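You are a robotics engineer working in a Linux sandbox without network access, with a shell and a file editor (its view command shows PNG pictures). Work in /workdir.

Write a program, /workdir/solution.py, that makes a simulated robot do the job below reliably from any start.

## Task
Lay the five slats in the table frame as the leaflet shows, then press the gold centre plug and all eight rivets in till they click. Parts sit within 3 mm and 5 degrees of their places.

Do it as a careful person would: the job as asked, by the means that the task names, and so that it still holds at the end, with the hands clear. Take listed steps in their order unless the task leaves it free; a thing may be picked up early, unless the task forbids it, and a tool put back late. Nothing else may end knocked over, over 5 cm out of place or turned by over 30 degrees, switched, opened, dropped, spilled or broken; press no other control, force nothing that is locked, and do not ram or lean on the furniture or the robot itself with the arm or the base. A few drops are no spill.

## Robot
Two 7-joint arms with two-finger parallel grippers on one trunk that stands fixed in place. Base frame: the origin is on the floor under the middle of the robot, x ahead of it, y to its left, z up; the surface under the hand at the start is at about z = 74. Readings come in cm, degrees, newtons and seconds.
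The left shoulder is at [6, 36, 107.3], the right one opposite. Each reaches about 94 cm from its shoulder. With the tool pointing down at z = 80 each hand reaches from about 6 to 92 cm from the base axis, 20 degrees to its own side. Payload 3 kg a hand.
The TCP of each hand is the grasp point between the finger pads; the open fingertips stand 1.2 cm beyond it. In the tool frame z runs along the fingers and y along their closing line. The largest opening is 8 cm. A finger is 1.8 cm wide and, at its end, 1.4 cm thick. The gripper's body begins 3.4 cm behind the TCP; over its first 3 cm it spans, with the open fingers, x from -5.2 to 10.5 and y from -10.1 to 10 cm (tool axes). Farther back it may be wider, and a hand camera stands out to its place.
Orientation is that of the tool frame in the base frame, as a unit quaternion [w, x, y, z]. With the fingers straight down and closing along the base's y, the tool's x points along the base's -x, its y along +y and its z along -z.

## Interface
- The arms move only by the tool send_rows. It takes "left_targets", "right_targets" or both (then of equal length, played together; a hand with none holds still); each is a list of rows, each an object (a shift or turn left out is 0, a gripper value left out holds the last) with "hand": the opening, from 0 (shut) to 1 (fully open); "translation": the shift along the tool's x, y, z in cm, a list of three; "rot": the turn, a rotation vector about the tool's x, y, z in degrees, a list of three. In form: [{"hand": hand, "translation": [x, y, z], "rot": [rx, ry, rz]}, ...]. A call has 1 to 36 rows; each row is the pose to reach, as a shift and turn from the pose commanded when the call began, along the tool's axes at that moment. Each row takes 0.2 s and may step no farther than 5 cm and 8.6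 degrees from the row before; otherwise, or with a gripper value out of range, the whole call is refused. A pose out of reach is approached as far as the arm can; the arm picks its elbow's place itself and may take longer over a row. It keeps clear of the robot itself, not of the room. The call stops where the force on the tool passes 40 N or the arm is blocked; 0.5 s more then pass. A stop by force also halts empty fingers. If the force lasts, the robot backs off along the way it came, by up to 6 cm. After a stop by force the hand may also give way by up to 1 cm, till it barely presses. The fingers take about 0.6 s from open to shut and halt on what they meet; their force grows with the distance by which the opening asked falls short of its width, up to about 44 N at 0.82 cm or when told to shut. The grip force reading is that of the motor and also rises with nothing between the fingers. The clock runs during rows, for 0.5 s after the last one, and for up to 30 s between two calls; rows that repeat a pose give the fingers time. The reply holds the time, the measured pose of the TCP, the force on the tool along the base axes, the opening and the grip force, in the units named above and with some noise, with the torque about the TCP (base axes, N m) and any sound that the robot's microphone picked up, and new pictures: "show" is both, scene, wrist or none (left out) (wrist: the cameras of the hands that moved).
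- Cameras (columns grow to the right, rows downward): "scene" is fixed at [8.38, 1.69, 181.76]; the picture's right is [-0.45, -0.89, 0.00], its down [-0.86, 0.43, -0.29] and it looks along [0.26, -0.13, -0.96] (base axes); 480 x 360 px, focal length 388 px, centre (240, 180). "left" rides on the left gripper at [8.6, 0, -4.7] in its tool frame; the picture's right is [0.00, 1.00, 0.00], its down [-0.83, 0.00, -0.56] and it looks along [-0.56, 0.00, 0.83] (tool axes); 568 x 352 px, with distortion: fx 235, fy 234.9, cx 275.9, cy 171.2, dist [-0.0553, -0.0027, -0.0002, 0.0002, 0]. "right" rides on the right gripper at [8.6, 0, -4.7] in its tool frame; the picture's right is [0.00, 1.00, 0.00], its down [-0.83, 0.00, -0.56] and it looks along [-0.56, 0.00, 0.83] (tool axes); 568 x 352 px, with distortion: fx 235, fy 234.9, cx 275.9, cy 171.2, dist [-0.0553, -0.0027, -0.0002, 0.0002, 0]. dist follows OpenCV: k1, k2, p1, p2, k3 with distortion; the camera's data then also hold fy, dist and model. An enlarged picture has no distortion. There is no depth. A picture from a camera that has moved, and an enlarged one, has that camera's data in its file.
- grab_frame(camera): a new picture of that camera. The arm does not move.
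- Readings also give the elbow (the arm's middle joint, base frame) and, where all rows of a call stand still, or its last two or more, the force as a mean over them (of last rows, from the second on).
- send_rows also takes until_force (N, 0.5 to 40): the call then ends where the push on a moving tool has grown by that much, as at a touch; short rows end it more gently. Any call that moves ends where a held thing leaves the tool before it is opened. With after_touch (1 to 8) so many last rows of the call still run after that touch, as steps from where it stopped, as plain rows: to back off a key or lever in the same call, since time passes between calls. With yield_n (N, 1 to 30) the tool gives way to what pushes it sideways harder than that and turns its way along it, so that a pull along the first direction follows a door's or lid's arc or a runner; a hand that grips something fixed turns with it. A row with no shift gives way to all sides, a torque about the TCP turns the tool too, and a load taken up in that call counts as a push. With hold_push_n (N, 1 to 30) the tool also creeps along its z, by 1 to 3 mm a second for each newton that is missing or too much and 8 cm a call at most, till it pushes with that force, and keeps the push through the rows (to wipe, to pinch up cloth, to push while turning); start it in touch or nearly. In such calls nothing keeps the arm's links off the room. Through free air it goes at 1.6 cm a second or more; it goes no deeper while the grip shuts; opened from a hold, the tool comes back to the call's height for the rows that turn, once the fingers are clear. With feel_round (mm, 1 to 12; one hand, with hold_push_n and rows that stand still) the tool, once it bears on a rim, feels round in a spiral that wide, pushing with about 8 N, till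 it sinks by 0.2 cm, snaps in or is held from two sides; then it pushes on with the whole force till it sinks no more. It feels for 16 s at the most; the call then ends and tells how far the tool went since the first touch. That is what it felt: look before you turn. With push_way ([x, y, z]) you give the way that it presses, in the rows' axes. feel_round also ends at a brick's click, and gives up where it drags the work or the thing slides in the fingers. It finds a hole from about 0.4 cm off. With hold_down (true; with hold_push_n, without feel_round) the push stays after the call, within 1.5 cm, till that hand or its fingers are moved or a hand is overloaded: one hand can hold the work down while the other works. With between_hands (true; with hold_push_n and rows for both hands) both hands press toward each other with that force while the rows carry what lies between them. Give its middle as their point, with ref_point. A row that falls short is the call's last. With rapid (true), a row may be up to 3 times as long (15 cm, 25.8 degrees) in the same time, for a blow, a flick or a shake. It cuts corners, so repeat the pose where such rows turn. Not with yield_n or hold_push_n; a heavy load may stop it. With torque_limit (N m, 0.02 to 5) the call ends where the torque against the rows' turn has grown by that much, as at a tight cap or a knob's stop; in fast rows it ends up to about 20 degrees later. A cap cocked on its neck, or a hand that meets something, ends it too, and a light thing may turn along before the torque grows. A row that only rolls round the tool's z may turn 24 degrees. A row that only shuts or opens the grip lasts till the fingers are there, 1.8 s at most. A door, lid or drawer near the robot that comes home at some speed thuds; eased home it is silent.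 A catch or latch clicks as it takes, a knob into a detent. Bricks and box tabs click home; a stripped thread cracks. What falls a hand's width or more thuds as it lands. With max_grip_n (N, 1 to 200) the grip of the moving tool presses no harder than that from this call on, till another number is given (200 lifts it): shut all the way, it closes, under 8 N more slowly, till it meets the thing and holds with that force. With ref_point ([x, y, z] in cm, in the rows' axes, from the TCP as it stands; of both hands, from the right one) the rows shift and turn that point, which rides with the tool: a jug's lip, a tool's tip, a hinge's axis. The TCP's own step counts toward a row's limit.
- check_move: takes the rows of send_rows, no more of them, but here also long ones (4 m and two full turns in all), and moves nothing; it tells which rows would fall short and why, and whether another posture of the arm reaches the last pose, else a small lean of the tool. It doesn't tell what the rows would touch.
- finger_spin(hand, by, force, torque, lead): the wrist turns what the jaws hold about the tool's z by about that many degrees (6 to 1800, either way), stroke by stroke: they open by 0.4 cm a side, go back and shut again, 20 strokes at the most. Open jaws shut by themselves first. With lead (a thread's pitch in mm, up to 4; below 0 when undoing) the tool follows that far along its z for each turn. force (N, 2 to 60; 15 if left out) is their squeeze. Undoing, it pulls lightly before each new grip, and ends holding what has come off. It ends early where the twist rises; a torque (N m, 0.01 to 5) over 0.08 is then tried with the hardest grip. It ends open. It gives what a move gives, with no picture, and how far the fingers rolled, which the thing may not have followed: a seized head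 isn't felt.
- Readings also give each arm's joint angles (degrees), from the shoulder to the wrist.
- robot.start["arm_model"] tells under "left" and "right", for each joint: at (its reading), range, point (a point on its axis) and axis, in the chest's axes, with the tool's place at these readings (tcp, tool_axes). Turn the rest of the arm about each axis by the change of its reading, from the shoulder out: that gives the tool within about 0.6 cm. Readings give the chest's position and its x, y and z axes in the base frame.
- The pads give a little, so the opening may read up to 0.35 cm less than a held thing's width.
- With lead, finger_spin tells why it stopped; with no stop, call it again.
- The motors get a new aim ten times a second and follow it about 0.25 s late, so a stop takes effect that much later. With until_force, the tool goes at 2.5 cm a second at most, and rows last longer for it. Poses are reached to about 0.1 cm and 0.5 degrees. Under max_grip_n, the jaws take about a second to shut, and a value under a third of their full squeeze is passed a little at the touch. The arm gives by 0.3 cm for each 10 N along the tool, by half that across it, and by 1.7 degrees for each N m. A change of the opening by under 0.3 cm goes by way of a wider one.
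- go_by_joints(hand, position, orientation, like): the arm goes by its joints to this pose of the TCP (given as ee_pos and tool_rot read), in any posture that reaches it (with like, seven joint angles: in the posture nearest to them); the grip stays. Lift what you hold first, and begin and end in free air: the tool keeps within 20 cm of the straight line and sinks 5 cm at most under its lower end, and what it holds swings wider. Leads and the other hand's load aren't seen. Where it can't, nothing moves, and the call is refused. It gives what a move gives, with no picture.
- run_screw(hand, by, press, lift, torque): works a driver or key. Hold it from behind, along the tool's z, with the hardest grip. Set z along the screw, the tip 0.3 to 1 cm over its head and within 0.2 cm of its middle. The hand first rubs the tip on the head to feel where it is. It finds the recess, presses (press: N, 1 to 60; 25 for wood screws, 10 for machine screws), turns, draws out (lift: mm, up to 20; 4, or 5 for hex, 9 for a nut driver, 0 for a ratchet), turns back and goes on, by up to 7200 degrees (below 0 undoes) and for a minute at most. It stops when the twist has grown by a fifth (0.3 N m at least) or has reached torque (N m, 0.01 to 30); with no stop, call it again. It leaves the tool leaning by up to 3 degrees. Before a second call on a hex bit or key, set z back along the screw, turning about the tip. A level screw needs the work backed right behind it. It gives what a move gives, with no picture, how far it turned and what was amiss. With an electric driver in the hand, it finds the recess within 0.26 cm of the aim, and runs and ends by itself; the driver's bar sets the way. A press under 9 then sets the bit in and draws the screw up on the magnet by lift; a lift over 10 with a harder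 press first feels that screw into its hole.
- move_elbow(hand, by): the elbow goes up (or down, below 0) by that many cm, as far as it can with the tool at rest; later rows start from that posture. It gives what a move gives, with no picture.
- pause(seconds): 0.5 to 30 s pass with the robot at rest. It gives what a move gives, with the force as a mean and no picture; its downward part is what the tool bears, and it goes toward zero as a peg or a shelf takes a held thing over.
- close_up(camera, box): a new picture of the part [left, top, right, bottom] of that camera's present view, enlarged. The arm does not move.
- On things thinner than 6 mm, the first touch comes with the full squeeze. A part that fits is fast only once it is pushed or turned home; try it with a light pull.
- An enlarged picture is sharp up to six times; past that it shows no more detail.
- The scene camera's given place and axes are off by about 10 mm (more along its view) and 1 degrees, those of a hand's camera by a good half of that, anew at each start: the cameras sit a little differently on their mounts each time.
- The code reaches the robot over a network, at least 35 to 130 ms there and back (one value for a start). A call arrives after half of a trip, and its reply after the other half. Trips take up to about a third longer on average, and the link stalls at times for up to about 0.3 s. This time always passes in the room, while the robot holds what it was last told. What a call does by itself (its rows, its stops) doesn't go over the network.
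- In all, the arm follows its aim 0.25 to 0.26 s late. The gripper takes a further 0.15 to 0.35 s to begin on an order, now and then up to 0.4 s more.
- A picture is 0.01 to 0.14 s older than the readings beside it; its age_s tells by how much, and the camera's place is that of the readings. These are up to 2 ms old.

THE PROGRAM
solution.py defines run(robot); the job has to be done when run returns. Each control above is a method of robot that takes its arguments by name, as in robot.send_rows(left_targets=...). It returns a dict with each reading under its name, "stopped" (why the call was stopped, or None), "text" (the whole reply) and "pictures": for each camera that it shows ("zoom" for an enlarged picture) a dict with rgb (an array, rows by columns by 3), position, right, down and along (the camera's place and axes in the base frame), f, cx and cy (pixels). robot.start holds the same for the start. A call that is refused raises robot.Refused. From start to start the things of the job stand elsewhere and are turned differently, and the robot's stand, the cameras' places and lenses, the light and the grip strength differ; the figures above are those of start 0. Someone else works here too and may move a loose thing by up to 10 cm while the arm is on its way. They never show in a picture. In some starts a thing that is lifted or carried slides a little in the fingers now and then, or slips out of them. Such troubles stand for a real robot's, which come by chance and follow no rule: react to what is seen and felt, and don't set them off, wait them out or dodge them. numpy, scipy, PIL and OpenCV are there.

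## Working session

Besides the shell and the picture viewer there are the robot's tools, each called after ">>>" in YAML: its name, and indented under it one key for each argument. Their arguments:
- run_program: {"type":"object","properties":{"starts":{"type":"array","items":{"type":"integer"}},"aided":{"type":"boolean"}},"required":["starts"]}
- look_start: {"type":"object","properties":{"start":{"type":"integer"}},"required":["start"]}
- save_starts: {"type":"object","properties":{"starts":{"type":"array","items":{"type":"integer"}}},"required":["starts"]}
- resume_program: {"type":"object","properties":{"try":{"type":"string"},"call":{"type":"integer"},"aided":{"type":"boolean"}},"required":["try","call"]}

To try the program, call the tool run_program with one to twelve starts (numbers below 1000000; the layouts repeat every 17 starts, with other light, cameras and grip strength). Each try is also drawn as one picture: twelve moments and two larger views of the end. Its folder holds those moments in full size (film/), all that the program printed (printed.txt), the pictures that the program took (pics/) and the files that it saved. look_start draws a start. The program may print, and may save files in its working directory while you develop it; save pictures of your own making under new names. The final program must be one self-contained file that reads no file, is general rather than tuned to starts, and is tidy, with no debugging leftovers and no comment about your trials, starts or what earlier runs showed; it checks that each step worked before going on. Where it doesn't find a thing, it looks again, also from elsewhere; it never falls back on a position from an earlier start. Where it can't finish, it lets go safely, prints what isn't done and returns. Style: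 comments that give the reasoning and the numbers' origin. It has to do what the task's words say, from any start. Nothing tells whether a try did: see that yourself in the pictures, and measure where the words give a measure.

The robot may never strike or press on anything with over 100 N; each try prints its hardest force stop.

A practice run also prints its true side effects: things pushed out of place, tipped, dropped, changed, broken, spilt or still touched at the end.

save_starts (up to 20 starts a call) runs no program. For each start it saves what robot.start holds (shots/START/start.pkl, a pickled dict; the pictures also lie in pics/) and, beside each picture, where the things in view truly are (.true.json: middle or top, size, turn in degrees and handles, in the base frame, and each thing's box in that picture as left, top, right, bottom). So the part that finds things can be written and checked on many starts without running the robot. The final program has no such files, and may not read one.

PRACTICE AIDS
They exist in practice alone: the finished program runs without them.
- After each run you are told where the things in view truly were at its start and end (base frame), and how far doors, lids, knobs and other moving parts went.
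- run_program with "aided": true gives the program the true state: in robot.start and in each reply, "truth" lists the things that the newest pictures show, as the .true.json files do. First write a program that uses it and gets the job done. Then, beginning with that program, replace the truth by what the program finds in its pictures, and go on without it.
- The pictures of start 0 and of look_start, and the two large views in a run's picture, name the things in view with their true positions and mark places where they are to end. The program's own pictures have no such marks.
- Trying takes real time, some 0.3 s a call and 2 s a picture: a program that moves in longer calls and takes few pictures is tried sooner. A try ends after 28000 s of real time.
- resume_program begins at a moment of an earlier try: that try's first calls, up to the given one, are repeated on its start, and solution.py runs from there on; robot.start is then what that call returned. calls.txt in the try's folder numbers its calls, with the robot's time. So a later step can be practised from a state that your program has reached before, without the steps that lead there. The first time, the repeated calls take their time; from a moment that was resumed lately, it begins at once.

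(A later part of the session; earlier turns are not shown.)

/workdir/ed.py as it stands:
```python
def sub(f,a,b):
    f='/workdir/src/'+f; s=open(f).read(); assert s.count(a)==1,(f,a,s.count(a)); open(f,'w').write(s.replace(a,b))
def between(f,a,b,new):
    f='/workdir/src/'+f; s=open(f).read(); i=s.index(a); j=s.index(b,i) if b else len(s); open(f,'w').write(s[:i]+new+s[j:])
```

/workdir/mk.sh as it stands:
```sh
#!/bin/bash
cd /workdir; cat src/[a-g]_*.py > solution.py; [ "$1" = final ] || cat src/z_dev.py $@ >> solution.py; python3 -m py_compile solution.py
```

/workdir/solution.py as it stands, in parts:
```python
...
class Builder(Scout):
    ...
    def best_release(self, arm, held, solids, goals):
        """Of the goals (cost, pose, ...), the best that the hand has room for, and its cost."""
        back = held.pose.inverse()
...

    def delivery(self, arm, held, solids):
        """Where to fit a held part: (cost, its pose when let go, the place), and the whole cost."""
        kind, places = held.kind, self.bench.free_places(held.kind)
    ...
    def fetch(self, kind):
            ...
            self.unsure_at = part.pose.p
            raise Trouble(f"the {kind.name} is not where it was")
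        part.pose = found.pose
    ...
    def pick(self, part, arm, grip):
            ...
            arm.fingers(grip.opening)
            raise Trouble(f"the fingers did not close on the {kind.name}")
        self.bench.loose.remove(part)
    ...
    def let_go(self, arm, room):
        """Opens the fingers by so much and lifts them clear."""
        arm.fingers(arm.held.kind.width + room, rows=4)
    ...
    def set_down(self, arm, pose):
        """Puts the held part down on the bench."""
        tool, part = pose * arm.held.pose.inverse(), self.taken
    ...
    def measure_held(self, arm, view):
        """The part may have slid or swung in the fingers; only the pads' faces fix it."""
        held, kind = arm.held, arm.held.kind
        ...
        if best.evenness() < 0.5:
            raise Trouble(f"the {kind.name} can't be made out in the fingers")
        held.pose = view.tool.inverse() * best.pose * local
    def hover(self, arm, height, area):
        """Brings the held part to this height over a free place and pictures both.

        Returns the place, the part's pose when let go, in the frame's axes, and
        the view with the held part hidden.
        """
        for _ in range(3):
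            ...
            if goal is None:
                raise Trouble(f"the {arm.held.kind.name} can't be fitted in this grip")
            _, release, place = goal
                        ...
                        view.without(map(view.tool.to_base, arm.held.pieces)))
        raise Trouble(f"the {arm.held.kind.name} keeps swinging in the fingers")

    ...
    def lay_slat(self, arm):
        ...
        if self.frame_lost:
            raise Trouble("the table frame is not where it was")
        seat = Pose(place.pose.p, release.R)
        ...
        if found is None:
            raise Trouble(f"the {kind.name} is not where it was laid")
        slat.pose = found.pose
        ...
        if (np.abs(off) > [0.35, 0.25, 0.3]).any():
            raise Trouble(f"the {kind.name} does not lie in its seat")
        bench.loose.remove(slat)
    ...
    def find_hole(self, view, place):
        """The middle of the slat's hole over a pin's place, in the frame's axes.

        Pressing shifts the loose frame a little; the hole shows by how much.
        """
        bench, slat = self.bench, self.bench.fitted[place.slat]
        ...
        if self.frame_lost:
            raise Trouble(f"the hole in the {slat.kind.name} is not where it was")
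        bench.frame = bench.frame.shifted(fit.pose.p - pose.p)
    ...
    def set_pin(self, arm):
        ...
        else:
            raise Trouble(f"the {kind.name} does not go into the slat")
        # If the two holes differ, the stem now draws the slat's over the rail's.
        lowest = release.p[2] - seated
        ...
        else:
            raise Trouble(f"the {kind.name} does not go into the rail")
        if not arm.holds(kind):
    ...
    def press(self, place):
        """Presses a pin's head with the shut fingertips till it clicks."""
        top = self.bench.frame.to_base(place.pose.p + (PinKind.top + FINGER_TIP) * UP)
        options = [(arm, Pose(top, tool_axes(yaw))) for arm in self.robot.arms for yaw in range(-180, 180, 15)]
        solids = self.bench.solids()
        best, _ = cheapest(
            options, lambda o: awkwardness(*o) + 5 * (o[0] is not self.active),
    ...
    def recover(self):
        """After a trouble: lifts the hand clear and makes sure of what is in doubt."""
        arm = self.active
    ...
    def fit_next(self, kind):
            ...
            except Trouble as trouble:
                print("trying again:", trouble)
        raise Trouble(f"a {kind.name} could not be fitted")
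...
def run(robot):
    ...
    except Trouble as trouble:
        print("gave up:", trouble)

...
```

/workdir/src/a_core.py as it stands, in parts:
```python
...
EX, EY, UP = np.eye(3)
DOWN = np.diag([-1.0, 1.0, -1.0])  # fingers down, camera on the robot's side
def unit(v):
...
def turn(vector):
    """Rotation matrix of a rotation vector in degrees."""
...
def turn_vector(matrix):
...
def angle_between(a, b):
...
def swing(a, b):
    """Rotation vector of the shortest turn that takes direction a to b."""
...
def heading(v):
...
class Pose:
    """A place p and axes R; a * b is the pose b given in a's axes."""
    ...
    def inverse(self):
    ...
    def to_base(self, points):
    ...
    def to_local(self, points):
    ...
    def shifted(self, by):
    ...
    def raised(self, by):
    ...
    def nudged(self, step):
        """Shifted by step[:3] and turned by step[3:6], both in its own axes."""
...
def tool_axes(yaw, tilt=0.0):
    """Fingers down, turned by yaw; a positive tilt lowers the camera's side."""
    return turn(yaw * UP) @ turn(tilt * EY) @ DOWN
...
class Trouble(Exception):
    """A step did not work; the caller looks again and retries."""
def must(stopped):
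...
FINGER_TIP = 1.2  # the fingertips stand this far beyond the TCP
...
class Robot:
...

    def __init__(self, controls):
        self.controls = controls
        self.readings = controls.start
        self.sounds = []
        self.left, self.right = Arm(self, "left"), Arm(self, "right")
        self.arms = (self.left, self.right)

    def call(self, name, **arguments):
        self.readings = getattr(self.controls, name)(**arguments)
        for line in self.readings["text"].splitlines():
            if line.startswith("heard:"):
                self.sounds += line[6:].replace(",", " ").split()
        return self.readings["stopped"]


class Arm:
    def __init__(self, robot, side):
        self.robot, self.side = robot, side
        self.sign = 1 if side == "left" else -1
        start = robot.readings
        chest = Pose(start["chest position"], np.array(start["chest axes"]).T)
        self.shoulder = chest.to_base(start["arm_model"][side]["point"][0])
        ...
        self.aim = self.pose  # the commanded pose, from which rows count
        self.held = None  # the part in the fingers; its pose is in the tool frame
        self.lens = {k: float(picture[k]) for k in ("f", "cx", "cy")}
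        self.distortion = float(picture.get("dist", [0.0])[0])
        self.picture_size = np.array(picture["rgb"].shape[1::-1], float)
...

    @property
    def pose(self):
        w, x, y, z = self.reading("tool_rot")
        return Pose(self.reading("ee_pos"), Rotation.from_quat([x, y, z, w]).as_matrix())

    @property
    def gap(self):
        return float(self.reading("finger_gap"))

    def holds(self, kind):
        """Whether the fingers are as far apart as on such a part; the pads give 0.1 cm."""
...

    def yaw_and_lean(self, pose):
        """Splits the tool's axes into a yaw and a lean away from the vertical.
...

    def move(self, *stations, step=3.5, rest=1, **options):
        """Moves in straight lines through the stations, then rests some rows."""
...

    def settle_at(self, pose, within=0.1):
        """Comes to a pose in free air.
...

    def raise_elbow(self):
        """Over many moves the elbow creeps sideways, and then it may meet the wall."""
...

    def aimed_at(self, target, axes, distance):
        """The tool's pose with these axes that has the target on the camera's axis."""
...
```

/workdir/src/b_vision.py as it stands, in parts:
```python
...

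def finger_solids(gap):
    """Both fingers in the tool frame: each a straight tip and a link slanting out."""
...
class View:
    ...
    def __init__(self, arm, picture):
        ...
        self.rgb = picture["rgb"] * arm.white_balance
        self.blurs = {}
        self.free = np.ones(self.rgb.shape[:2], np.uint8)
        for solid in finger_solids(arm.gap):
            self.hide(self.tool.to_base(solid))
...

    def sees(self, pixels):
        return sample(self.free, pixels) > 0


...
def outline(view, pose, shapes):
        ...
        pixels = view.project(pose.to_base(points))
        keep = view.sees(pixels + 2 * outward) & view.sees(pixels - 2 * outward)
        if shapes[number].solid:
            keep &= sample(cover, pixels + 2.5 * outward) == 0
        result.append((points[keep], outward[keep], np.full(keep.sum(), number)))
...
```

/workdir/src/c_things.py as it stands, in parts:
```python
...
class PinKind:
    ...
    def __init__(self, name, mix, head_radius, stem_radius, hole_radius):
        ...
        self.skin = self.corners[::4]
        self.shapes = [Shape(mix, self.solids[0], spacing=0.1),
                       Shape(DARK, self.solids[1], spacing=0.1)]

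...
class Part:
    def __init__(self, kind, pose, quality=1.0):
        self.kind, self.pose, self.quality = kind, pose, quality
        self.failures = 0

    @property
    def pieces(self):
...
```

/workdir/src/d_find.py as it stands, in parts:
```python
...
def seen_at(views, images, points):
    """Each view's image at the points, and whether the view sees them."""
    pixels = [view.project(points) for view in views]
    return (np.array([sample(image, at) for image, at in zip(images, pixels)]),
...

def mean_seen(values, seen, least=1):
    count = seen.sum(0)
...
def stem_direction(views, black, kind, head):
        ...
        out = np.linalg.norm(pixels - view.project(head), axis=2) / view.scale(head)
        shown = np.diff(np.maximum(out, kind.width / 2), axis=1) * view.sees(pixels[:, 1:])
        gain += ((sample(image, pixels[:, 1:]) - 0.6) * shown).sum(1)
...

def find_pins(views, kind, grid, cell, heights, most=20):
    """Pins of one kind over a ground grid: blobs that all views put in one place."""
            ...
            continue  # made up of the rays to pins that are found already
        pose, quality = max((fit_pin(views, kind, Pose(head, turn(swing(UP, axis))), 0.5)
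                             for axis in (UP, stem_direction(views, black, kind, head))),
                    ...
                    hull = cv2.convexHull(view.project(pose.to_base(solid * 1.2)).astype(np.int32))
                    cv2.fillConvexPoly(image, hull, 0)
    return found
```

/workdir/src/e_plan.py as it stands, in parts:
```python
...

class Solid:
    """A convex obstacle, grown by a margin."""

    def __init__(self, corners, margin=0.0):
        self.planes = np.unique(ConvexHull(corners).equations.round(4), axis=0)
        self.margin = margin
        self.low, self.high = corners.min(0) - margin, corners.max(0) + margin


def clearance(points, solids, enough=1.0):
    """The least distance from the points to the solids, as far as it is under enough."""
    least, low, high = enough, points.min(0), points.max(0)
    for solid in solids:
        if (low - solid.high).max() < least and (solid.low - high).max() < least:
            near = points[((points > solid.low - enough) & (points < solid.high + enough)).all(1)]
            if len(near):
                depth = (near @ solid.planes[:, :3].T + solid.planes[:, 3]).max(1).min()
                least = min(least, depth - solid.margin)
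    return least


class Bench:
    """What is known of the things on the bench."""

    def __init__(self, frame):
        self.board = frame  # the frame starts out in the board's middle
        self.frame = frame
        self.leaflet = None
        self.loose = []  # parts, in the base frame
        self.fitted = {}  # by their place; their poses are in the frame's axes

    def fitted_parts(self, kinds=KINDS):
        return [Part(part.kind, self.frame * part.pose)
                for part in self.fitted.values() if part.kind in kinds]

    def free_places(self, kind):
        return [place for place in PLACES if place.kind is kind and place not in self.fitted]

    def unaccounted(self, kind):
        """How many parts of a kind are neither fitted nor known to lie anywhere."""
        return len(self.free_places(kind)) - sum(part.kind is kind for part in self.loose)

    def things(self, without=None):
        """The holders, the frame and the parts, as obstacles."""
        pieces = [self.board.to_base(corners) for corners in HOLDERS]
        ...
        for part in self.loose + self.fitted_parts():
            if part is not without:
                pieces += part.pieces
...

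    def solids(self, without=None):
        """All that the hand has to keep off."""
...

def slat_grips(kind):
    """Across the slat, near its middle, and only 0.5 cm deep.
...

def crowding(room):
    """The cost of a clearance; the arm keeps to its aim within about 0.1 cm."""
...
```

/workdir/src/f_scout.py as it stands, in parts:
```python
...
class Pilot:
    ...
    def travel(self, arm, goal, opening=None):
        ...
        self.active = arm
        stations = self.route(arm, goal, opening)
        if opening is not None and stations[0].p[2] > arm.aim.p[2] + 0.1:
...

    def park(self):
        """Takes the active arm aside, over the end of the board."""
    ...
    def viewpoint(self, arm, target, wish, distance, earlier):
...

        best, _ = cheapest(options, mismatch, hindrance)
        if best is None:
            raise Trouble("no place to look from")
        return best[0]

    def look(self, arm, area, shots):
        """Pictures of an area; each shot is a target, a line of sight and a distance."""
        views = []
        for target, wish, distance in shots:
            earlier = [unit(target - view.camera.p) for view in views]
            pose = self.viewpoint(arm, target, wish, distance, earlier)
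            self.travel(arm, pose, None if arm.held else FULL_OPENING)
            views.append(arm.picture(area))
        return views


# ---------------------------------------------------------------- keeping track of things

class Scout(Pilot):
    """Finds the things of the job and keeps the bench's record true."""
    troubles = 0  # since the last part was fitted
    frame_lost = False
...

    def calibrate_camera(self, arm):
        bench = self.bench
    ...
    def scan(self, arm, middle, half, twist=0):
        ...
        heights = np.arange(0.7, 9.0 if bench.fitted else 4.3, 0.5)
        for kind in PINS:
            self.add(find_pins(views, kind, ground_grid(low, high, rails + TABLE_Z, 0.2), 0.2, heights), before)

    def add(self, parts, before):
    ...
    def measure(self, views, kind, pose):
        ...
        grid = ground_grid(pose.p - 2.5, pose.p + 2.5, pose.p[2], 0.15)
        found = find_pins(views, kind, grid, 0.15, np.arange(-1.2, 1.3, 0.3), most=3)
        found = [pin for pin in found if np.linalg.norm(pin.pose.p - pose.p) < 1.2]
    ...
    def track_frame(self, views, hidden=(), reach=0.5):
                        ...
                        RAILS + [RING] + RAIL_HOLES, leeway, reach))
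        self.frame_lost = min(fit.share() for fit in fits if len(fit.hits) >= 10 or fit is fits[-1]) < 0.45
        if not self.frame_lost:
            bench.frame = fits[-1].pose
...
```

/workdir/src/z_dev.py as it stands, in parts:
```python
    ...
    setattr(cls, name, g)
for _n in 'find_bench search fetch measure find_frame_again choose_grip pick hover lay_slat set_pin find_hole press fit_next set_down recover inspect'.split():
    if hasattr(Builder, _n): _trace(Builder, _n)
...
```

View /workdir/my/a.png

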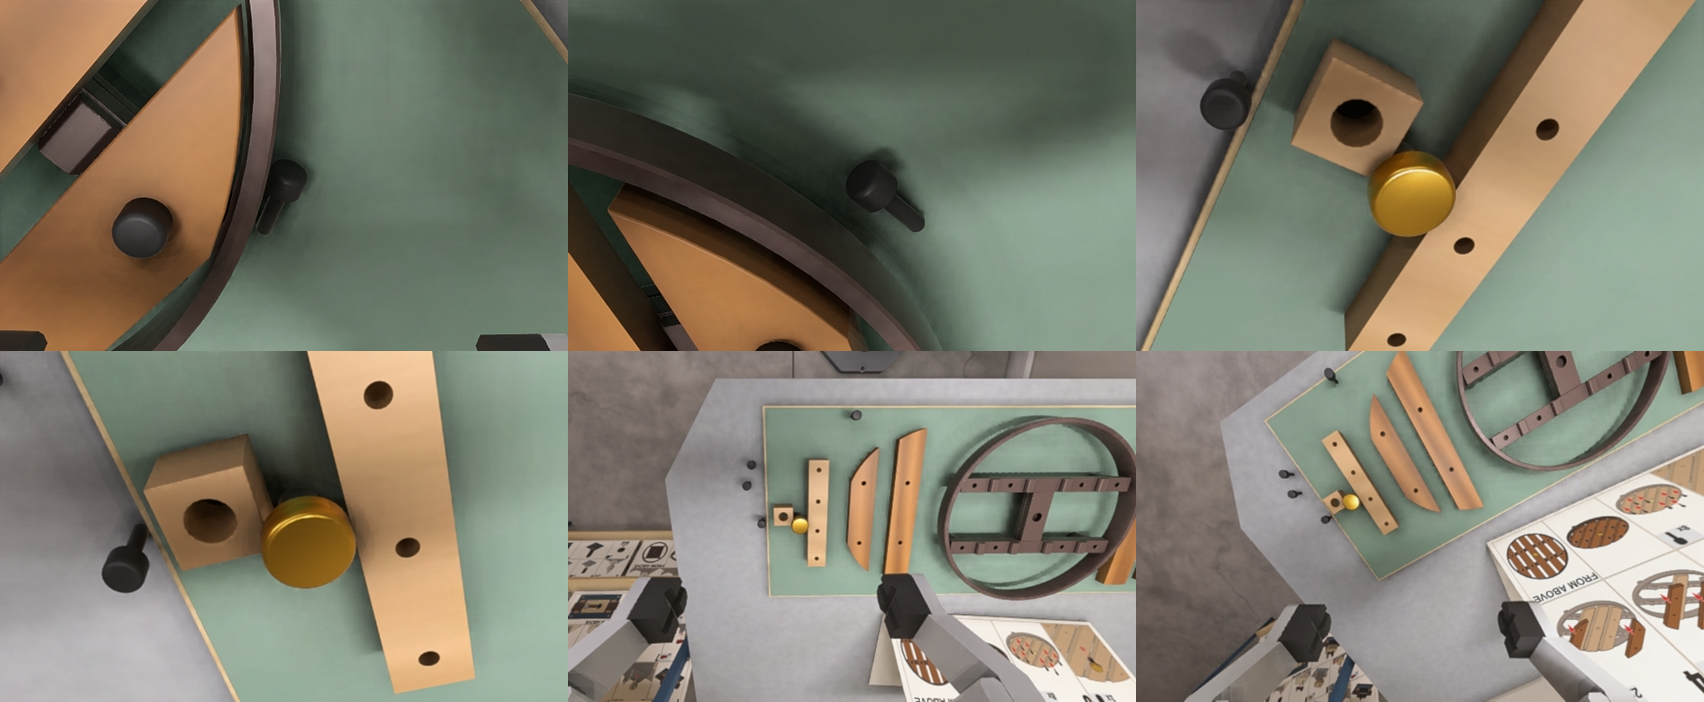

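```bash
cd /workdir && cat > x2.py <<'E'
def _run(robot):
    r = Robot(robot); l = r.left
    must(r.right.move(Pose([52, -50, 108], DOWN)))
    def upright(arm):
        q = arm.reading("joint angles"); q[0] += q[2] * math.cos(math.radians(q[1])); q[2] = 0
        x, y, z, w = Rotation.from_matrix(arm.aim.R).as_quat()
        r.call("go_by_joints", hand=arm.side, position=arm.aim.p.tolist(), orientation=[w, x, y, z], like=q.tolist())
        print(r.readings['text'][:300].replace('\n', ' | '))
    l.move(Pose([50, 20, 97], DOWN), rest=2); upright(l)
    l.move(Pose([42, -18, 96], DOWN), rest=2); upright(l)
    l.move(Pose([45, 0, 96], DOWN), rest=2); upright(l)
    l.move(Pose([47, 18, 100], DOWN), rest=2); upright(l)
    l.move(Pose([50, 34, 104], DOWN), rest=2); upright(l)
    l.move(Pose([50, 34, 104], tool_axes(60)), rest=2); upright(l)
    l.move(Pose([50, 34, 104], tool_axes(-30, 20)), rest=2); upright(l)
    l.move(Pose([42, 34, 90], tool_axes(0, 20)), rest=2); upright(l)
    l.move(Pose([46, -8, 90], tool_axes(0, 0)), rest=2); upright(l)
    l.move(Pose([46, -8, 90], tool_axes(0, 0)), rest=10); upright(l)
E
./mk.sh x2.py
```

```text
(no output)
```

>>> run_program:
  starts: [0]
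  aided: true

```text
start 0: the program ran to its end; ended at 40 s after 21 calls; force stops 0; side effects: none; picture: runs/014_start0/film.png
truly, at the start (base frame, cm): long teak slat middle [46.0, 12.2, 75.8], turned -90.0 degrees; middling teak slat middle [46.0, 19.2, 75.8], turned 90.0 degrees; middling teak slat middle [46.0, -28.2, 75.8], turned -90.0 degrees; short teak slat middle [46.0, 26.2, 75.8], turned 90.0 degrees; short teak slat middle [53.4, -34.5, 75.8], turned 94.0 degrees; black push rivet middle [46.7, 39.1, 75.5], turned 43.0 degrees; black push rivet middle [40.5, 36.1, 75.5], turned -97.0 degrees; black push rivet middle [53.1, 36.1, 75.5], turned -168.0 degrees; black push rivet middle [42.6, -49.6, 76.6], turned -180.0 degrees; black push rivet middle [62.4, -26.4, 76.6], turned -19.0 degrees; black push rivet middle [56.9, -42.5, 76.6], turned -175.0 degrees; black push rivet middle [41.4, -55.4, 75.5], turned 125.0 degrees; gold centre plug middle [29.3, -38.1, 76.6], turned 131.0 degrees; table leaflet middle [77.3, -1.9, 87.3], turned -84.0 degrees; side table frame middle [46.0, -8.0, 77.1], turned -90.0 degrees; table job board middle [46.0, -8.0, 75.7], turned -90.0 degrees
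truly, at the end (base frame, cm): long teak slat middle [46.0, 12.2, 75.8], turned -90.0 degrees; middling teak slat middle [46.0, 19.2, 75.8], turned 90.0 degrees; middling teak slat middle [46.0, -28.2, 75.8], turned -90.0 degrees; short teak slat middle [46.0, 26.2, 75.8], turned 90.0 degrees; short teak slat middle [53.4, -34.5, 75.8], turned 94.0 degrees; black push rivet middle [46.7, 39.1, 75.5], turned 43.0 degrees; black push rivet middle [40.5, 36.1, 75.5], turned -97.0 degrees; black push rivet middle [53.1, 36.1, 75.5], turned -168.0 degrees; black push rivet middle [42.6, -49.6, 76.6], turned -180.0 degrees; black push rivet middle [62.4, -26.4, 76.6], turned -19.0 degrees; black push rivet middle [56.9, -42.5, 76.6], turned -175.0 degrees; black push rivet middle [41.4, -55.4, 75.5], turned 125.0 degrees; gold centre plug middle [29.3, -38.1, 76.6], turned 131.0 degrees; side table frame middle [46.0, -8.0, 77.1], turned -90.0 degrees; table job board middle [46.0, -8.0, 75.7], turned -90.0 degrees; table leaflet middle [77.3, -1.9, 87.3], turned -84.0 degrees
pictures 0 calls 21 snaps 0 other sounds []
```

```bash
cd /workdir && cut -c1-230 runs/014_start0/log.txt | sed 's/ F \[[^]]*\] gap [0-9.]*//'
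```

```text
. t2   r 8 [ 51.88 -50.06 108.12] y0 l0 el [  7. -37. 140.] q [ -8 -12  -9 130  -2  62 -15]  
. t4   l 6 [50.02 20.02 97.02] y-0 l0 el [ 11.  34. 139.] q [ 14  -5   6 141   1  44  19]  
. t5 go_by_joints  l 0 [50.03 20.03 97.01] y0 l0 el [ 11.  34. 139.] q [ 14  -5   6 141   1  44  19]  
t: 4.9 | left_ee_pos: [50.03, 20.03, 97.01] | left_tool_rot: [0.0, -0.001, 1.0, 0.0] | left_wrist_force: [0.3, 0.3, 0.7] | left_moment: [0.0, -0.03, 0.02] | left_finger_gap: 8.02 | left_grip_force: 0.0 | left_joint angles: [14.0, 
. t9   l 15 [ 41.85 -17.98  95.91] y0 l0 el [ 19.  20. 133.] q [ 42  25  16 103  -8  54  62]  
. t10 go_by_joints  l 0 [ 41.98 -18.03  95.96] y0 l0 el [ 18.  20. 133.] q [ 50  24   6 103  -3  54  58]  
t: 9.7 | left_ee_pos: [41.98, -18.03, 95.96] | left_tool_rot: [0.0, 0.0, 1.0, 0.0] | left_wrist_force: [-0.3, -0.5, -0.7] | left_moment: [0.0, -0.01, 0.01] | left_finger_gap: 8.02 | left_grip_force: 0.0 | left_joint angles: [50.5,
. t12   l 9 [45.05 -0.1  95.9 ] y0 l0 el [ 15.  29. 138.] q [ 40   6   3 129   0  45  43]  
. t13 go_by_joints  l 0 [44.99  0.03 95.99] y0 l0 el [ 14.  29. 138.] q [ 40   6   3 129   0  45  43]  
t: 12.9 | left_ee_pos: [44.99, 0.03, 95.99] | left_tool_rot: [0.0, 0.0, 1.0, 0.0] | left_wrist_force: [0.1, -0.3, -0.5] | left_moment: [0.01, 0.0, 0.0] | left_finger_gap: 8.02 | left_grip_force: 0.0 | left_joint angles: [39.9, 5.5
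. t15   l 9 [ 47.    18.05 100.15] y0 l0 el [  8.  36. 140.] q [ 30 -12  -6 143  -2  49  25]  
. t16 go_by_joints  l 0 [ 46.99  18.04 100.04] y0 l0 el [  8.  36. 140.] q [ 25 -12  -2 143   0  49  24]  
t: 16.4 | left_ee_pos: [46.99, 18.04, 100.04] | left_tool_rot: [0.0, -0.001, 1.0, 0.0] | left_wrist_force: [0.0, -0.3, -0.5] | left_moment: [-0.01, -0.03, 0.0] | left_finger_gap: 8.02 | left_grip_force: 0.0 | left_joint angles: [2
. t19   l 8 [ 50.03  34.06 104.03] y0 l0 el [  5.  38. 140.] q [ 16 -17 -13 141  -4  55   6]  
. t20 go_by_joints  l 0 [ 50.03  34.04 104.01] y0 l0 el [  5.  36. 140.] q [  6 -16  -3 141  -1  55   3]  
t: 19.7 | left_ee_pos: [50.03, 34.04, 104.01] | left_tool_rot: [0.0, 0.0, 1.0, 0.0] | left_wrist_force: [0.1, 0.3, 0.3] | left_moment: [-0.02, -0.03, -0.03] | left_finger_gap: 8.02 | left_grip_force: 0.0 | left_joint angles: [5.7,
. t22   l 11 [ 50.02  34.03 103.98] y60 l0 el [  5.  35. 140.] q [ -2 -16   4 141   1  55  61]  
. t23 go_by_joints  l 0 [ 50.03  33.97 103.99] y60 l0 el [  5.  36. 140.] q [  0 -16   2 141   1  55  62]  
t: 23.4 | left_ee_pos: [50.03, 33.97, 103.99] | left_tool_rot: [0.0, -0.499, 0.867, 0.001] | left_wrist_force: [0.1, -0.4, -0.1] | left_moment: [0.03, -0.01, 0.01] | left_finger_gap: 8.02 | left_grip_force: 0.0 | left_joint angles
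. t27   l 16 [ 49.98  34.06 103.95] y-30 l20 el [ 11.  36. 140.] q [  8  -6  -2 128  -8  76 -21]  
. t28 go_by_joints  l 0 [ 49.99  34.06 103.96] y-30 l20 el [ 11.  36. 140.] q [  8  -6  -2 128  -8  76 -20]  
t: 28.1 | left_ee_pos: [49.99, 34.06, 103.96] | left_tool_rot: [-0.167, 0.253, 0.952, 0.045] | left_wrist_force: [-0.5, -0.2, -0.7] | left_moment: [0.0, -0.02, -0.02] | left_finger_gap: 8.02 | left_grip_force: 0.0 | left_joint ang
. t30   l 8 [42.02 34.14 89.84] y0 l20 el [ 12.  36. 139.] q [  5  -3  -3 149   1  54   2]  
. t31 go_by_joints  l 0 [41.98 34.04 89.96] y0 l20 el [ 12.  36. 139.] q [  5  -4  -3 149   1  54   2]  
t: 31.2 | left_ee_pos: [41.98, 34.04, 89.96] | left_tool_rot: [-0.174, -0.001, 0.985, 0.001] | left_wrist_force: [0.1, 0.2, 0.4] | left_moment: [0.01, 0.04, -0.02] | left_finger_gap: 8.02 | left_grip_force: 0.0 | left_joint angles
. t35   l 16 [45.9  -8.11 90.14] y0 l0 el [ 21.  24. 134.] q [ 34  21  15 117  -8  42  53]  
. t36 go_by_joints  l 0 [45.97 -8.03 90.  ] y-0 l0 el [ 20.  23. 134.] q [ 42  21   6 118  -3  42  50]  
t: 36.2 | left_ee_pos: [45.97, -8.03, 90.0] | left_tool_rot: [0.0, 0.0, 1.0, -0.002] | left_wrist_force: [-0.7, -1.0, 0.1] | left_moment: [-0.01, -0.02, -0.01] | left_finger_gap: 8.02 | left_grip_force: 0.0 | left_joint angles: [4
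. t39   l 11 [45.97 -8.02 89.98] y0 l0 el [ 20.  23. 134.] q [ 42  21   6 118  -3  42  50]  
. t40 go_by_joints  l 0 [45.97 -8.04 89.98] y0 l0 el [ 19.  22. 134.] q [ 44  21   4 118  -2  42  49]  
t: 39.8 | left_ee_pos: [45.97, -8.04, 89.98] | left_tool_rot: [0.0, -0.001, 1.0, -0.001] | left_wrist_force: [-0.5, 0.0, -0.2] | left_moment: [0.02, -0.01, 0.01] | left_finger_gap: 8.02 | left_grip_force: 0.0 | left_joint angles: 
```

```bash
cd /workdir && cp -r src src_013 && cat > e1.py <<'E'
from ed import *
# ---- core
sub('a_core.py','a positive tilt lowers the camera','a positive tilt raises the camera')
between('a_core.py','    def call(self, name','        for line in self.readings','''    def call(self, name, **arguments):
        """Returns why the call was stopped or refused, or None."""
        try:
            self.readings = getattr(self.controls, name)(**arguments)
        except self.controls.Refused as refusal:
            return f"refused: {refusal}"
''')
between('a_core.py','    def holds(self, kind)','    def yaw_and_lean','''    @property
    def empty(self):
        """For shut fingers; the thinnest thing, a rivet's stem, reads 0.45 cm."""
        return self.gap < 0.25

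    def holds(self, kind):
        """Whether the fingers are as far apart as on such a part; the pads give 0.1 cm."""
        return abs(self.gap - (kind.width - 0.1)) < 0.3

''')
between('a_core.py','    def move(self, *stations','    def settle_at','''    def way(self, stations, step=3.5):
        """Poses in straight lines from the present aim through the stations."""
        return [pose for leg in zip([self.aim, *stations], stations) for pose in self.line(*leg, step)]

    def move(self, *stations, step=3.5, rest=1, **options):
        """Moves through the stations, then rests some rows."""
        return self.play(self.way(stations, step) + [stations[-1]] * rest, **options)

''')
between('a_core.py','    def raise_elbow','    def aimed_at','''    def straighten(self):
        """Brings the elbow back upright; sideways moves swing it out, where the wall is."""
        joints = self.reading("joint angles")
        if abs(joints[2]) > 6:
            # The nearest posture is a compromise with the other joints and goes 0.7 of the way.
            roll = joints[2] / 0.7
            joints[:3] += [roll * math.cos(math.radians(joints[1])), 0, -roll]
            x, y, z, w = Rotation.from_matrix(self.aim.R).as_quat()
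            if self.robot.call("go_by_joints", hand=self.side, position=self.aim.p.tolist(),
                               orientation=[w, x, y, z], like=joints.tolist()):
                self.aim = self.pose

''')
# ---- vision
sub('b_vision.py','''def finger_solids(gap):''','''class Solid:
    """A convex obstacle, grown by a margin."""

    def __init__(self, corners, margin=0.0):
        self.planes = np.unique(ConvexHull(corners).equations.round(4), axis=0)
        self.low, self.high = corners.min(0) - margin, corners.max(0) + margin
        self.planes[:, 3] -= margin

    def over_faces(self, points):
        """How far the points lie outside the plane of each face."""
        return points @ self.planes[:, :3].T + self.planes[:, 3]

    def near(self, points, distance):
        return ((points > self.low - distance) & (points < self.high + distance)).all(-1)


def clearance(points, solids, enough=1.0):
    """The least distance from the points to the solids, as far as it is under enough."""
    least, low, high = enough, points.min(0), points.max(0)
    for solid in solids:
        if (low - solid.high).max() < least and (solid.low - high).max() < least:
            near = points[solid.near(points, enough)]
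            if len(near):
                least = min(least, solid.over_faces(near).max(1).min())
    return least


def screened(eye, points, solids):
    """Which of the points the solids hide from an eye."""
    hidden = np.zeros(points.shape[:-1], bool)
    for solid in solids:
        near = solid.near(points, 8) & (np.minimum(points[..., 2], eye[2]) < solid.high[2])
        start, end = solid.over_faces(eye), solid.over_faces(points[near])
        crossing = start / (start - end + 1e-9)  # as a share of the line of sight
        enters = np.where(start > 0, np.where(end < 0, crossing, np.inf), 0).max(1)
        leaves = np.where((start <= 0) & (end > 0), crossing, 1).min(1)
        hidden[near] |= enters < leaves
    return hidden


def finger_solids(gap):''')
sub('b_vision.py','''        self.blurs = {}
''','''        self.blurs = {}
        self.screens = []  # solids that hide what lies behind them
''')
sub('b_vision.py','''    def sees(self, pixels):
        return sample(self.free, pixels) > 0
''','''    def behind(self, screens):
        view = copy.copy(self)
        view.screens = screens
        return view

    def sees(self, pixels):
        return sample(self.free, pixels) > 0

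    def shows(self, points):
        return self.sees(self.project(points)) & ~screened(self.camera.p, points, self.screens)
''')
sub('b_vision.py','''        keep = view.sees(pixels + 2 * outward) & view.sees(pixels - 2 * outward)
''','''        keep = view.sees(pixels + 2 * outward) & view.sees(pixels - 2 * outward)
        keep &= view.shows(pose.to_base(points))
''')
between('e_plan.py','class Solid:','class Bench:','')
between('d_find.py','    pixels = [view.project(points) for view in views]','def mean_seen','''    return (np.array([sample(image, view.project(points)) for view, image in zip(views, images)]),
            np.array([view.shows(points) for view in views]))


''')
sub('d_find.py','''* view.sees(pixels[:, 1:])''','''* view.shows(stems[:, 1:])''')
sub('d_find.py','''def find_pins(''','''def fit_head(views, black, kind, head):
    """The pin with its head about here. One that stands free is exactly upright."""
    standing = fit_pin(views, kind, Pose(head), 0.5, (1, 1, 1, 0, 0, 0))
    leaning = max((fit_pin(views, kind, Pose(head, turn(swing(UP, axis))), 0.5)
                   for axis in (UP, stem_direction(views, black, kind, head))), key=lambda fit: fit[1])
    return Part(kind, *(leaning if leaning[1] > standing[1] + 0.08 else standing))


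def find_pins(''')
between('d_find.py','        pose, quality = max((fit_pin(views, kind, Pose(head','                    cv2.fillConvexPoly(image, hull, 0)','''        pin = fit_head(views, black, kind, head)
        if pin.quality > 0.62:
            found.append(pin)
            for view, image in zip(views, heads):
                for solid in kind.solids:
                    hull = cv2.convexHull(view.project(pin.pose.to_base(solid * 1.2)).astype(np.int32))
''')
sub('c_things.py','''        self.shapes = [Shape(mix, self.solids[0], spacing=0.1),
                       Shape(DARK, self.solids[1], spacing=0.1)]''','''        # The tip is a shape of its own, since it alone tells how a held pin has swung.
        neck = self.tip + 0.25
        self.shapes = [Shape(mix, self.solids[0], spacing=0.1),
                       Shape(DARK, np.r_[circle(stem_radius, 0), circle(stem_radius, neck)], spacing=0.1),
                       Shape(DARK, rounded_cylinder(stem_radius, neck, self.tip, 0.12), spacing=0.07)]''')
# ---- plan
sub('e_plan.py','''    def things(self, without=None):
        """The holders, the frame and the parts, as obstacles."""''','''    def things(self, without=None, kinds=KINDS):
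        """The holders, the frame and the parts, as obstacles."""''')
sub('e_plan.py','''            if part is not without:''','''            if part is not without and part.kind in kinds:''')
sub('e_plan.py','''    def solids(self, without=None):''','''    def screens(self):
        """What can hide a pin."""
        return self.things(kinds=SLATS) + [Solid(self.board.to_base(BOARD), -0.1)]

    def solids(self, without=None):''')
between('e_plan.py','def slat_grips(kind)','def crowding','''def fingertip_drop(axes):
    """How far the fingertips' lowest edge lies below the TCP."""
    return FINGER_TIP * abs(axes[2, 2]) + 0.9 * abs(axes[2, 0])


def slat_grips(slat):
    """Across the slat, near its middle, and clear of what it lies on."""
    kind = slat.kind
    straight = min(kind.top[8, 0] - 1.0, 8.0)  # the fingers have to bear on both long sides
    for flip, pitch, depth, room in itertools.product(
            (0, 180), (0, 12, -12, 24, -24), (1.0, 0.6), (1.6, 1.0, 0.6)):
        axes = tool_axes(flip, pitch)
        for shift in np.linspace(-straight, straight, 17):
            yield Grip(Pose([shift, 0, fingertip_drop(axes) - depth], axes).inverse(), kind.width + room,
                       abs(shift) / 3 + abs(pitch) / 8 + 5 * (1.0 - depth) + 0.5 * (1.6 - room))


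def pin_grips(pin):
    """By the head; best in the pads' lengthwise groove, the fingertips level with its underside."""
    level = heading(np.cross(pin.pose.R[2], UP)) - 90  # the spin that has both pads at one height
    spins = np.arange(0, 360, 15) if pin.upright else level + np.array([0, 180, 12, 192, -12, 168])
    pitches = (0, 8, -8, 16, -16, 24, -24, 32, -32) if pin.upright else np.arange(-180, 180, 5)
    for spin, pitch in itertools.product(spins, pitches):
        axes = tool_axes(spin, pitch)
        tool = pin.pose * Pose(R=axes)
        if lean_of(tool) > 50:
            continue
        # Pitched by over 20 degrees one way, the head hides the stem from the camera.
        cost = abs(pitch) / 8 + 2 * (pitch > 20) + (lean_of(tool) / 30) ** 2 + 5 * abs(tool.R[2, 1])
        for side, depth, room in itertools.product((0, 0.35, -0.35), (0.85, 0.65, 1.05, 1.2), (1.4, 0.7)):
            yield Grip(Pose([side, 0, depth], axes.T), pin.kind.width + room,
                       cost + 3 * abs(side) + 3 * abs(depth - 0.85) + 0.5 * (1.4 - room))


def rough_grips(pin):
    """Round the whole of a pin, low down and from any side: enough to take it somewhere else."""
    corners = pin.pose.to_base(pin.kind.corners) - pin.pose.p
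    for yaw, tilt, side in itertools.product(range(0, 360, 10), (0, 12, -12, 24, -24), (0, 0.5, -0.5)):
        axes = tool_axes(yaw, tilt)
        closing, extent = axes[:, 1], corners @ axes[:, 1]
        tips = ((extent.max() + extent.min()) / 2 * closing + side * np.cross(closing, UP)
                + (corners[:, 2].min() + 0.15) * UP)
        tool = Pose(pin.pose.p + tips + fingertip_drop(axes) * UP - FINGER_TIP * axes[:, 2] * [1, 1, 0], axes)
        askew = abs(math.sin(2 * math.radians(angle_between(closing, pin.pose.R[:, 2]))))
        yield Grip(tool.inverse() * pin.pose, math.ceil(2 * np.ptp(extent)) / 2 + 0.8,
                   abs(tilt) / 12 + 2 * abs(side) + 3 * askew + abs(closing @ pin.pose.R[:, 2]))


''')
sub('c_things.py','''    @property
    def pieces(self):''','''    @property
    def upright(self):
        return angle_between(self.pose.R[:, 2], UP) < 15

    @property
    def pieces(self):''')
# ---- scout
between('f_scout.py','        stations = self.route(arm, goal, opening)','    def park','''        first, *stations = self.route(arm, goal, opening)
        if first.p[2] > arm.aim.p[2] + 0.1:
            must(arm.move(first, rest=0))  # fingers and elbow move only once the hand is clear
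        # Each 20 degrees round the shoulder swing the elbow out by some 1.5 cm.
        start = heading(first.p - arm.shoulder)
        for _, stretch in itertools.groupby(arm.way(stations) + [goal] * 2,
                                            lambda pose: int((heading(pose.p - arm.shoulder) - start) / 20)):
            arm.straighten()
            must(arm.play(list(stretch), opening))

''')
between('f_scout.py','        best, _ = cheapest(options, mismatch, hindrance)','# ---------------------------------------------------------------- keeping','''        best, _ = cheapest(options, mismatch, hindrance)
        return best and best[0]

    def look(self, arm, area, shots):
        """Pictures of an area; each shot is a target, a line of sight and a distance."""
        views = []
        for target, wish, distance in shots:
            earlier = [unit(target - view.camera.p) for view in views]
            pose = self.viewpoint(arm, target, wish, distance, earlier)
            if pose:
                self.travel(arm, pose, None if arm.held else FULL_OPENING)
                views.append(arm.picture(area))
        if len(views) < min(2, len(shots)):
            raise Trouble("no place to look from")
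        return views


''')
between('f_scout.py','    troubles = 0  # since','    def calibrate_camera','''
    def __init__(self, controls):
        super().__init__(controls)
        self.troubles = 0  # with the present step
        self.frame_lost = False
        self.unsure_at = None  # round this point the record is in doubt

    def find_bench(self):
        """Finds the frame from high above."""
        left, right = self.robot.arms
        must(right.move(Pose([52, -42, 108], DOWN)))
        floor = ground_grid((25, -35), (90, 35), 78.5, 0.4)  # the bench, at the rails' height
        for x, y, tilt in ((50, 12, 15), (56, 0, 10), (46, 0, 25), (56, 22, 0)):
            must(left.move(Pose([x, y, 112], tool_axes(0, tilt)), rest=2))
            frame = find_frame(left.picture(floor.reshape(-1, 3)), floor, 0.4, range(-90, 90, 3))
            if frame:
                self.bench, self.active = Bench(frame), left
                return
        raise Trouble("the table frame is nowhere to be seen")

''')
sub('f_scout.py','''        for kind in PINS:
            self.add(find_pins(views, kind, ground_grid(low, high, rails + TABLE_Z, 0.2), 0.2, heights), before)
''','''        views = [view.behind(bench.screens()) for view in views]
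        grid = ground_grid(low, high, rails + TABLE_Z, 0.2)
        for kind in PINS:
            if bench.free_places(kind):
                self.add(find_pins(views, kind, grid, 0.2, heights), before)
''')
sub('f_scout.py','''        found = find_pins(views, kind, grid, 0.15,''','''        views = [view.behind(self.bench.screens()) for view in views]
        found = find_pins(views, kind, grid, 0.15,''')
sub('f_scout.py','''        self.frame_lost = min(fit.share() for fit in fits if len(fit.hits) >= 10 or fit is fits[-1]) < 0.45
''','''        self.frame_lost = min([fit.share() for fit in fits if len(fit.hits) >= 20] or [0]) < 0.45
''')
E
python3 e1.py && cat > src/g_job.py <<'E'


# ---------------------------------------------------------------- taking and leaving

class Handler(Scout):
    """Takes parts up in a grip that they can be fitted in, and puts them down again."""

    def best_release(self, arm, held, solids, goals):
        """Of the goals (cost, pose, ...), the best that the hand has room for, and its cost."""
        back = held.pose.inverse()
        points = hand_points(held.kind.width, held.kind.width + 0.8)
        return cheapest(
            goals, lambda goal: goal[0] + awkwardness(arm, goal[1] * back),
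            lambda goal: 0 if approach_room(arm, goal[1] * back, points, solids) > 0.12 else math.inf)

    def delivery(self, arm, held, solids):
        """Where to fit a held part: (cost, its pose when let go, the place), and the whole cost."""
        kind, places = held.kind, self.bench.free_places(held.kind)
        poses = [self.bench.frame * place.pose for place in places]
        if kind in SLATS:
            far = [np.linalg.norm(pose.p - arm.shoulder) / 5 for pose in poses]
            spins, heights = (0, 180) if kind is LONG else (0,), (2.0,)
        else:  # the holes that the other arm would find hardest come first
            other = self.robot.arms[arm is self.robot.left]
            far = [-np.linalg.norm(pose.p - other.shoulder) / 5 for pose in poses]
            spins, heights = range(0, 360, 15), (0.25, 0.45, 0.65, 0.85, 1.1)
        return self.best_release(arm, held, solids, [
            (cost - min(far) + 2 * height, pose.nudged([0, 0, height, 0, 0, spin]), place)
            for place, pose, cost in zip(places, poses, far) for spin in spins for height in heights])

    def resting_pose(self, arm):
        """A free spot beside the frame for the held part, lying as it did when it was taken."""
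        kind, board, things = arm.held.kind, self.bench.board, self.bench.things()
        lie = np.eye(3) if kind in SLATS else arm.taken.pose.R
        height = BOARD_Z - (kind.corners @ lie[2]).min()
        goals = []
        for x, y, yaw in itertools.product((0, 8, -8), (26, 29, 23, 32, 20), range(0, 360, 15)):
            pose = Pose(board.to_base([x, y * arm.sign, height]), turn(yaw * UP) @ lie)
            room = clearance(pose.to_base(kind.skin), things, 6)
            if room > 0.5:
                # A lying pin is taken best along the board, the hand leaning over its head.
                leaning = Pose(pose.p, tool_axes(heading(pose.R[:, 2]), 40))
                crosswise = 0 if kind in SLATS else abs(pose.R[1, 2]) + (not arm.reaches(leaning))
                goals.append((abs(x) / 8 - room + 4 * crosswise, pose))
        goal, _ = self.best_release(arm, arm.held, self.bench.solids(), [
            (cost, pose.raised(0.2)) for cost, pose in goals])
        return goal[1].raised(-0.2) if goal else arm.taken.pose

    def choose_grip(self, part, grips, to_fit):
        """The best arm and grip for a part, or None; to_fit counts the delivery in that grip too."""
        solids, known = self.bench.solids(without=part), {}

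        def first_cost(option):
            arm, grip = option
            return grip.cost + awkwardness(arm, grip.tool(part.pose)) + 3 * arms.index(arm)

        def further_cost(option):
            arm, grip = option
            points = hand_points(part.kind.width - 0.2, grip.opening)
            cost = crowding(approach_room(arm, grip.tool(part.pose), points, solids))
            # A pin is round, so its spin in the fingers makes no difference later on.
            key = (arm, *grip.held.p, *grip.held.R[:, 2 if part.kind in PINS else 0].round(2))
            if to_fit and cost < math.inf and key not in known:
                known[key] = self.delivery(arm, Part(part.kind, grip.held), solids)[1]
            return cost + known.get(key, 0)

        arms = self.arms_for(part.pose.p)
        return cheapest(itertools.product(arms, grips), first_cost, further_cost)[0]

    def fetch(self, kind):
        """Takes up a part of this kind; one that lies badly is first moved to a better spot."""
        bench = self.bench
        if not any(part.kind is kind for part in bench.loose):
            self.search(kind)
        # A fallen pin needs a leaning hand, so it comes while there is a choice of holes.
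        part = min((part for part in bench.loose if part.kind is kind), key=lambda part: (
            part.failures // 2, part.upright, self.arms_for(part.pose.p)[0] is not self.active))
        part.failures += 1
        views = self.look_closely(self.arms_for(part.pose.p)[0], kind, part.pose)
        found = self.measure(views, kind, part.pose)
        if found is None:
            self.unsure_at = part.pose.p
            raise Trouble(f"the {kind.name} is not where it was")
        part.pose = found.pose
        grips = list(slat_grips(part) if kind in SLATS else pin_grips(part))
        choice = self.choose_grip(part, grips, to_fit=True)
        if choice:
            return self.pick(part, *choice)
        choice = self.choose_grip(part, grips if kind in SLATS else rough_grips(part), to_fit=False)
        if choice:
            self.pick(part, *choice)
            self.set_down(choice[0])
        else:
            self.drag(part)
        raise Trouble(f"the {kind.name} had to be moved for a better grip")

    def last_look(self, arm, part):
        """Someone may have moved the part while the hand was on its way."""
        kind, skin = part.kind, part.pose.to_base(part.kind.skin)
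        view = arm.picture(box(skin.min(0) - 1, skin.max(0) + 1) if kind in PINS else
                           np.concatenate([around(point, 1.0) for point in skin]))
        fit, view = (fit_slat, view) if kind in SLATS else (fit_pin, view.behind(self.bench.screens()))
        pose, quality = fit([view], kind, part.pose, 0.5, [0.3, 0.3, 0, 0, 0, 1])
        # From so close a wall can hide most of a pin, so the second try trusts the earlier views.
        if (quality < 0.55 or np.linalg.norm(pose.p - part.pose.p) > 0.3) and not part.doubted:
            part.doubted = True
            raise Trouble(f"the {kind.name} is not where it was")

    def pick(self, part, arm, grip):
        kind, tool = part.kind, grip.tool(part.pose)
        self.travel(arm, tool.raised(4), grip.opening)
        self.last_look(arm, part)
        part.doubted = False
        arm.settle_at(tool.raised(1.6))
        stopped = arm.move(tool, step=0.2, until_force=4)
        if stopped and arm.pose.p[2] > tool.p[2] + 0.25:
            raise Trouble(f"the fingers met something beside the {kind.name}")
        arm.fingers(0, rows=5)
        if arm.empty or (kind in SLATS and not arm.holds(kind)):
            arm.fingers(grip.opening)
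            raise Trouble(f"the fingers did not close on the {kind.name}")
        self.bench.loose.remove(part)
        arm.held, arm.taken = Part(kind, arm.pose.inverse() * part.pose), part
        # Slowly at first, and along an upright pin's axis, since it may stand in a hole.
        way = part.pose.R[:, 2] if kind in PINS and part.upright else UP
        must(arm.move(arm.aim.shifted(2.6 * way), step=0.65, rest=0))

    def let_go(self, arm, room):
        """Opens the fingers by so much and lifts them clear."""
        arm.fingers(arm.gap + 0.1 + room, rows=4)
        arm.held = None
        arm.move(arm.aim.raised(2.5), step=0.6, rest=0)

    def set_down(self, arm):
        """Puts the held part down on the bench."""
        tool = self.resting_pose(arm) * arm.held.pose.inverse()
        self.travel(arm, tool.raised(2))
        arm.move(tool, step=0.15, until_force=3)
        arm.taken.pose = arm.pose * arm.held.pose
        self.let_go(arm, 0.8)
        self.bench.loose.append(arm.taken)

    def touching(self, points, tilts=(0,)):
        """The best arm, and its poses that have the shut fingertips on these points."""
        solids, options = self.bench.solids(), []
        for arm, yaw, tilt in itertools.product(self.arms_for(points[0]), range(0, 360, 15), tilts):
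            axes = tool_axes(yaw, tilt)
            lift = fingertip_drop(axes) * UP - FINGER_TIP * axes[:, 2] * [1, 1, 0]
            options.append((arm, [Pose(point + lift, axes) for point in points]))
        best, _ = cheapest(
            options, lambda o: awkwardness(o[0], o[1][0]) + 5 * (o[0] is not self.active),
            lambda o: sum(crowding(approach_room(o[0], pose.raised(0.3), hand_points(0, 0), solids))
                          for pose in o[1]))
        if best is None:
            raise Trouble("there is no room for the fingertips")
        return best

    def drag(self, part):
        """Slides a part that the fingers can't get round to more room, by a touch on its top."""
        things, skin = self.bench.things(without=part), part.pose.to_base(part.kind.skin)
        least = min(clearance(skin, things), 0.3) - 0.05

        def worth(shift):
            rooms = [clearance(skin + share * shift, things, 4) for share in (0.2, 0.4, 0.7, 1)]
            off_board = np.abs(self.bench.board.to_local(part.pose.p + shift))[:2] - [14, 40]
            return (rooms[-1] - np.linalg.norm(shift) / 10 - max(0, off_board.max()) / 2
                    - 100 * (min(rooms) < least))

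        shift = max((turn(direction * UP) @ EX * distance
                     for direction in range(0, 360, 15) for distance in (2, 4, 7)), key=worth)
        top = part.pose.p if part.kind in SLATS else np.r_[part.pose.p[:2], skin[:, 2].max()]
        arm, (start, _) = self.touching([top, top + shift], (0, 15, -15, 30, -30))
        self.travel(arm, start.raised(2), 0)
        if arm.move(start.raised(-0.5), step=0.15, until_force=3):
            arm.move(arm.aim.shifted(shift), step=0.4, hold_push_n=4)
            arm.aim = arm.pose
            part.pose = part.pose.shifted(shift)

    def measure_held(self, arm, view):
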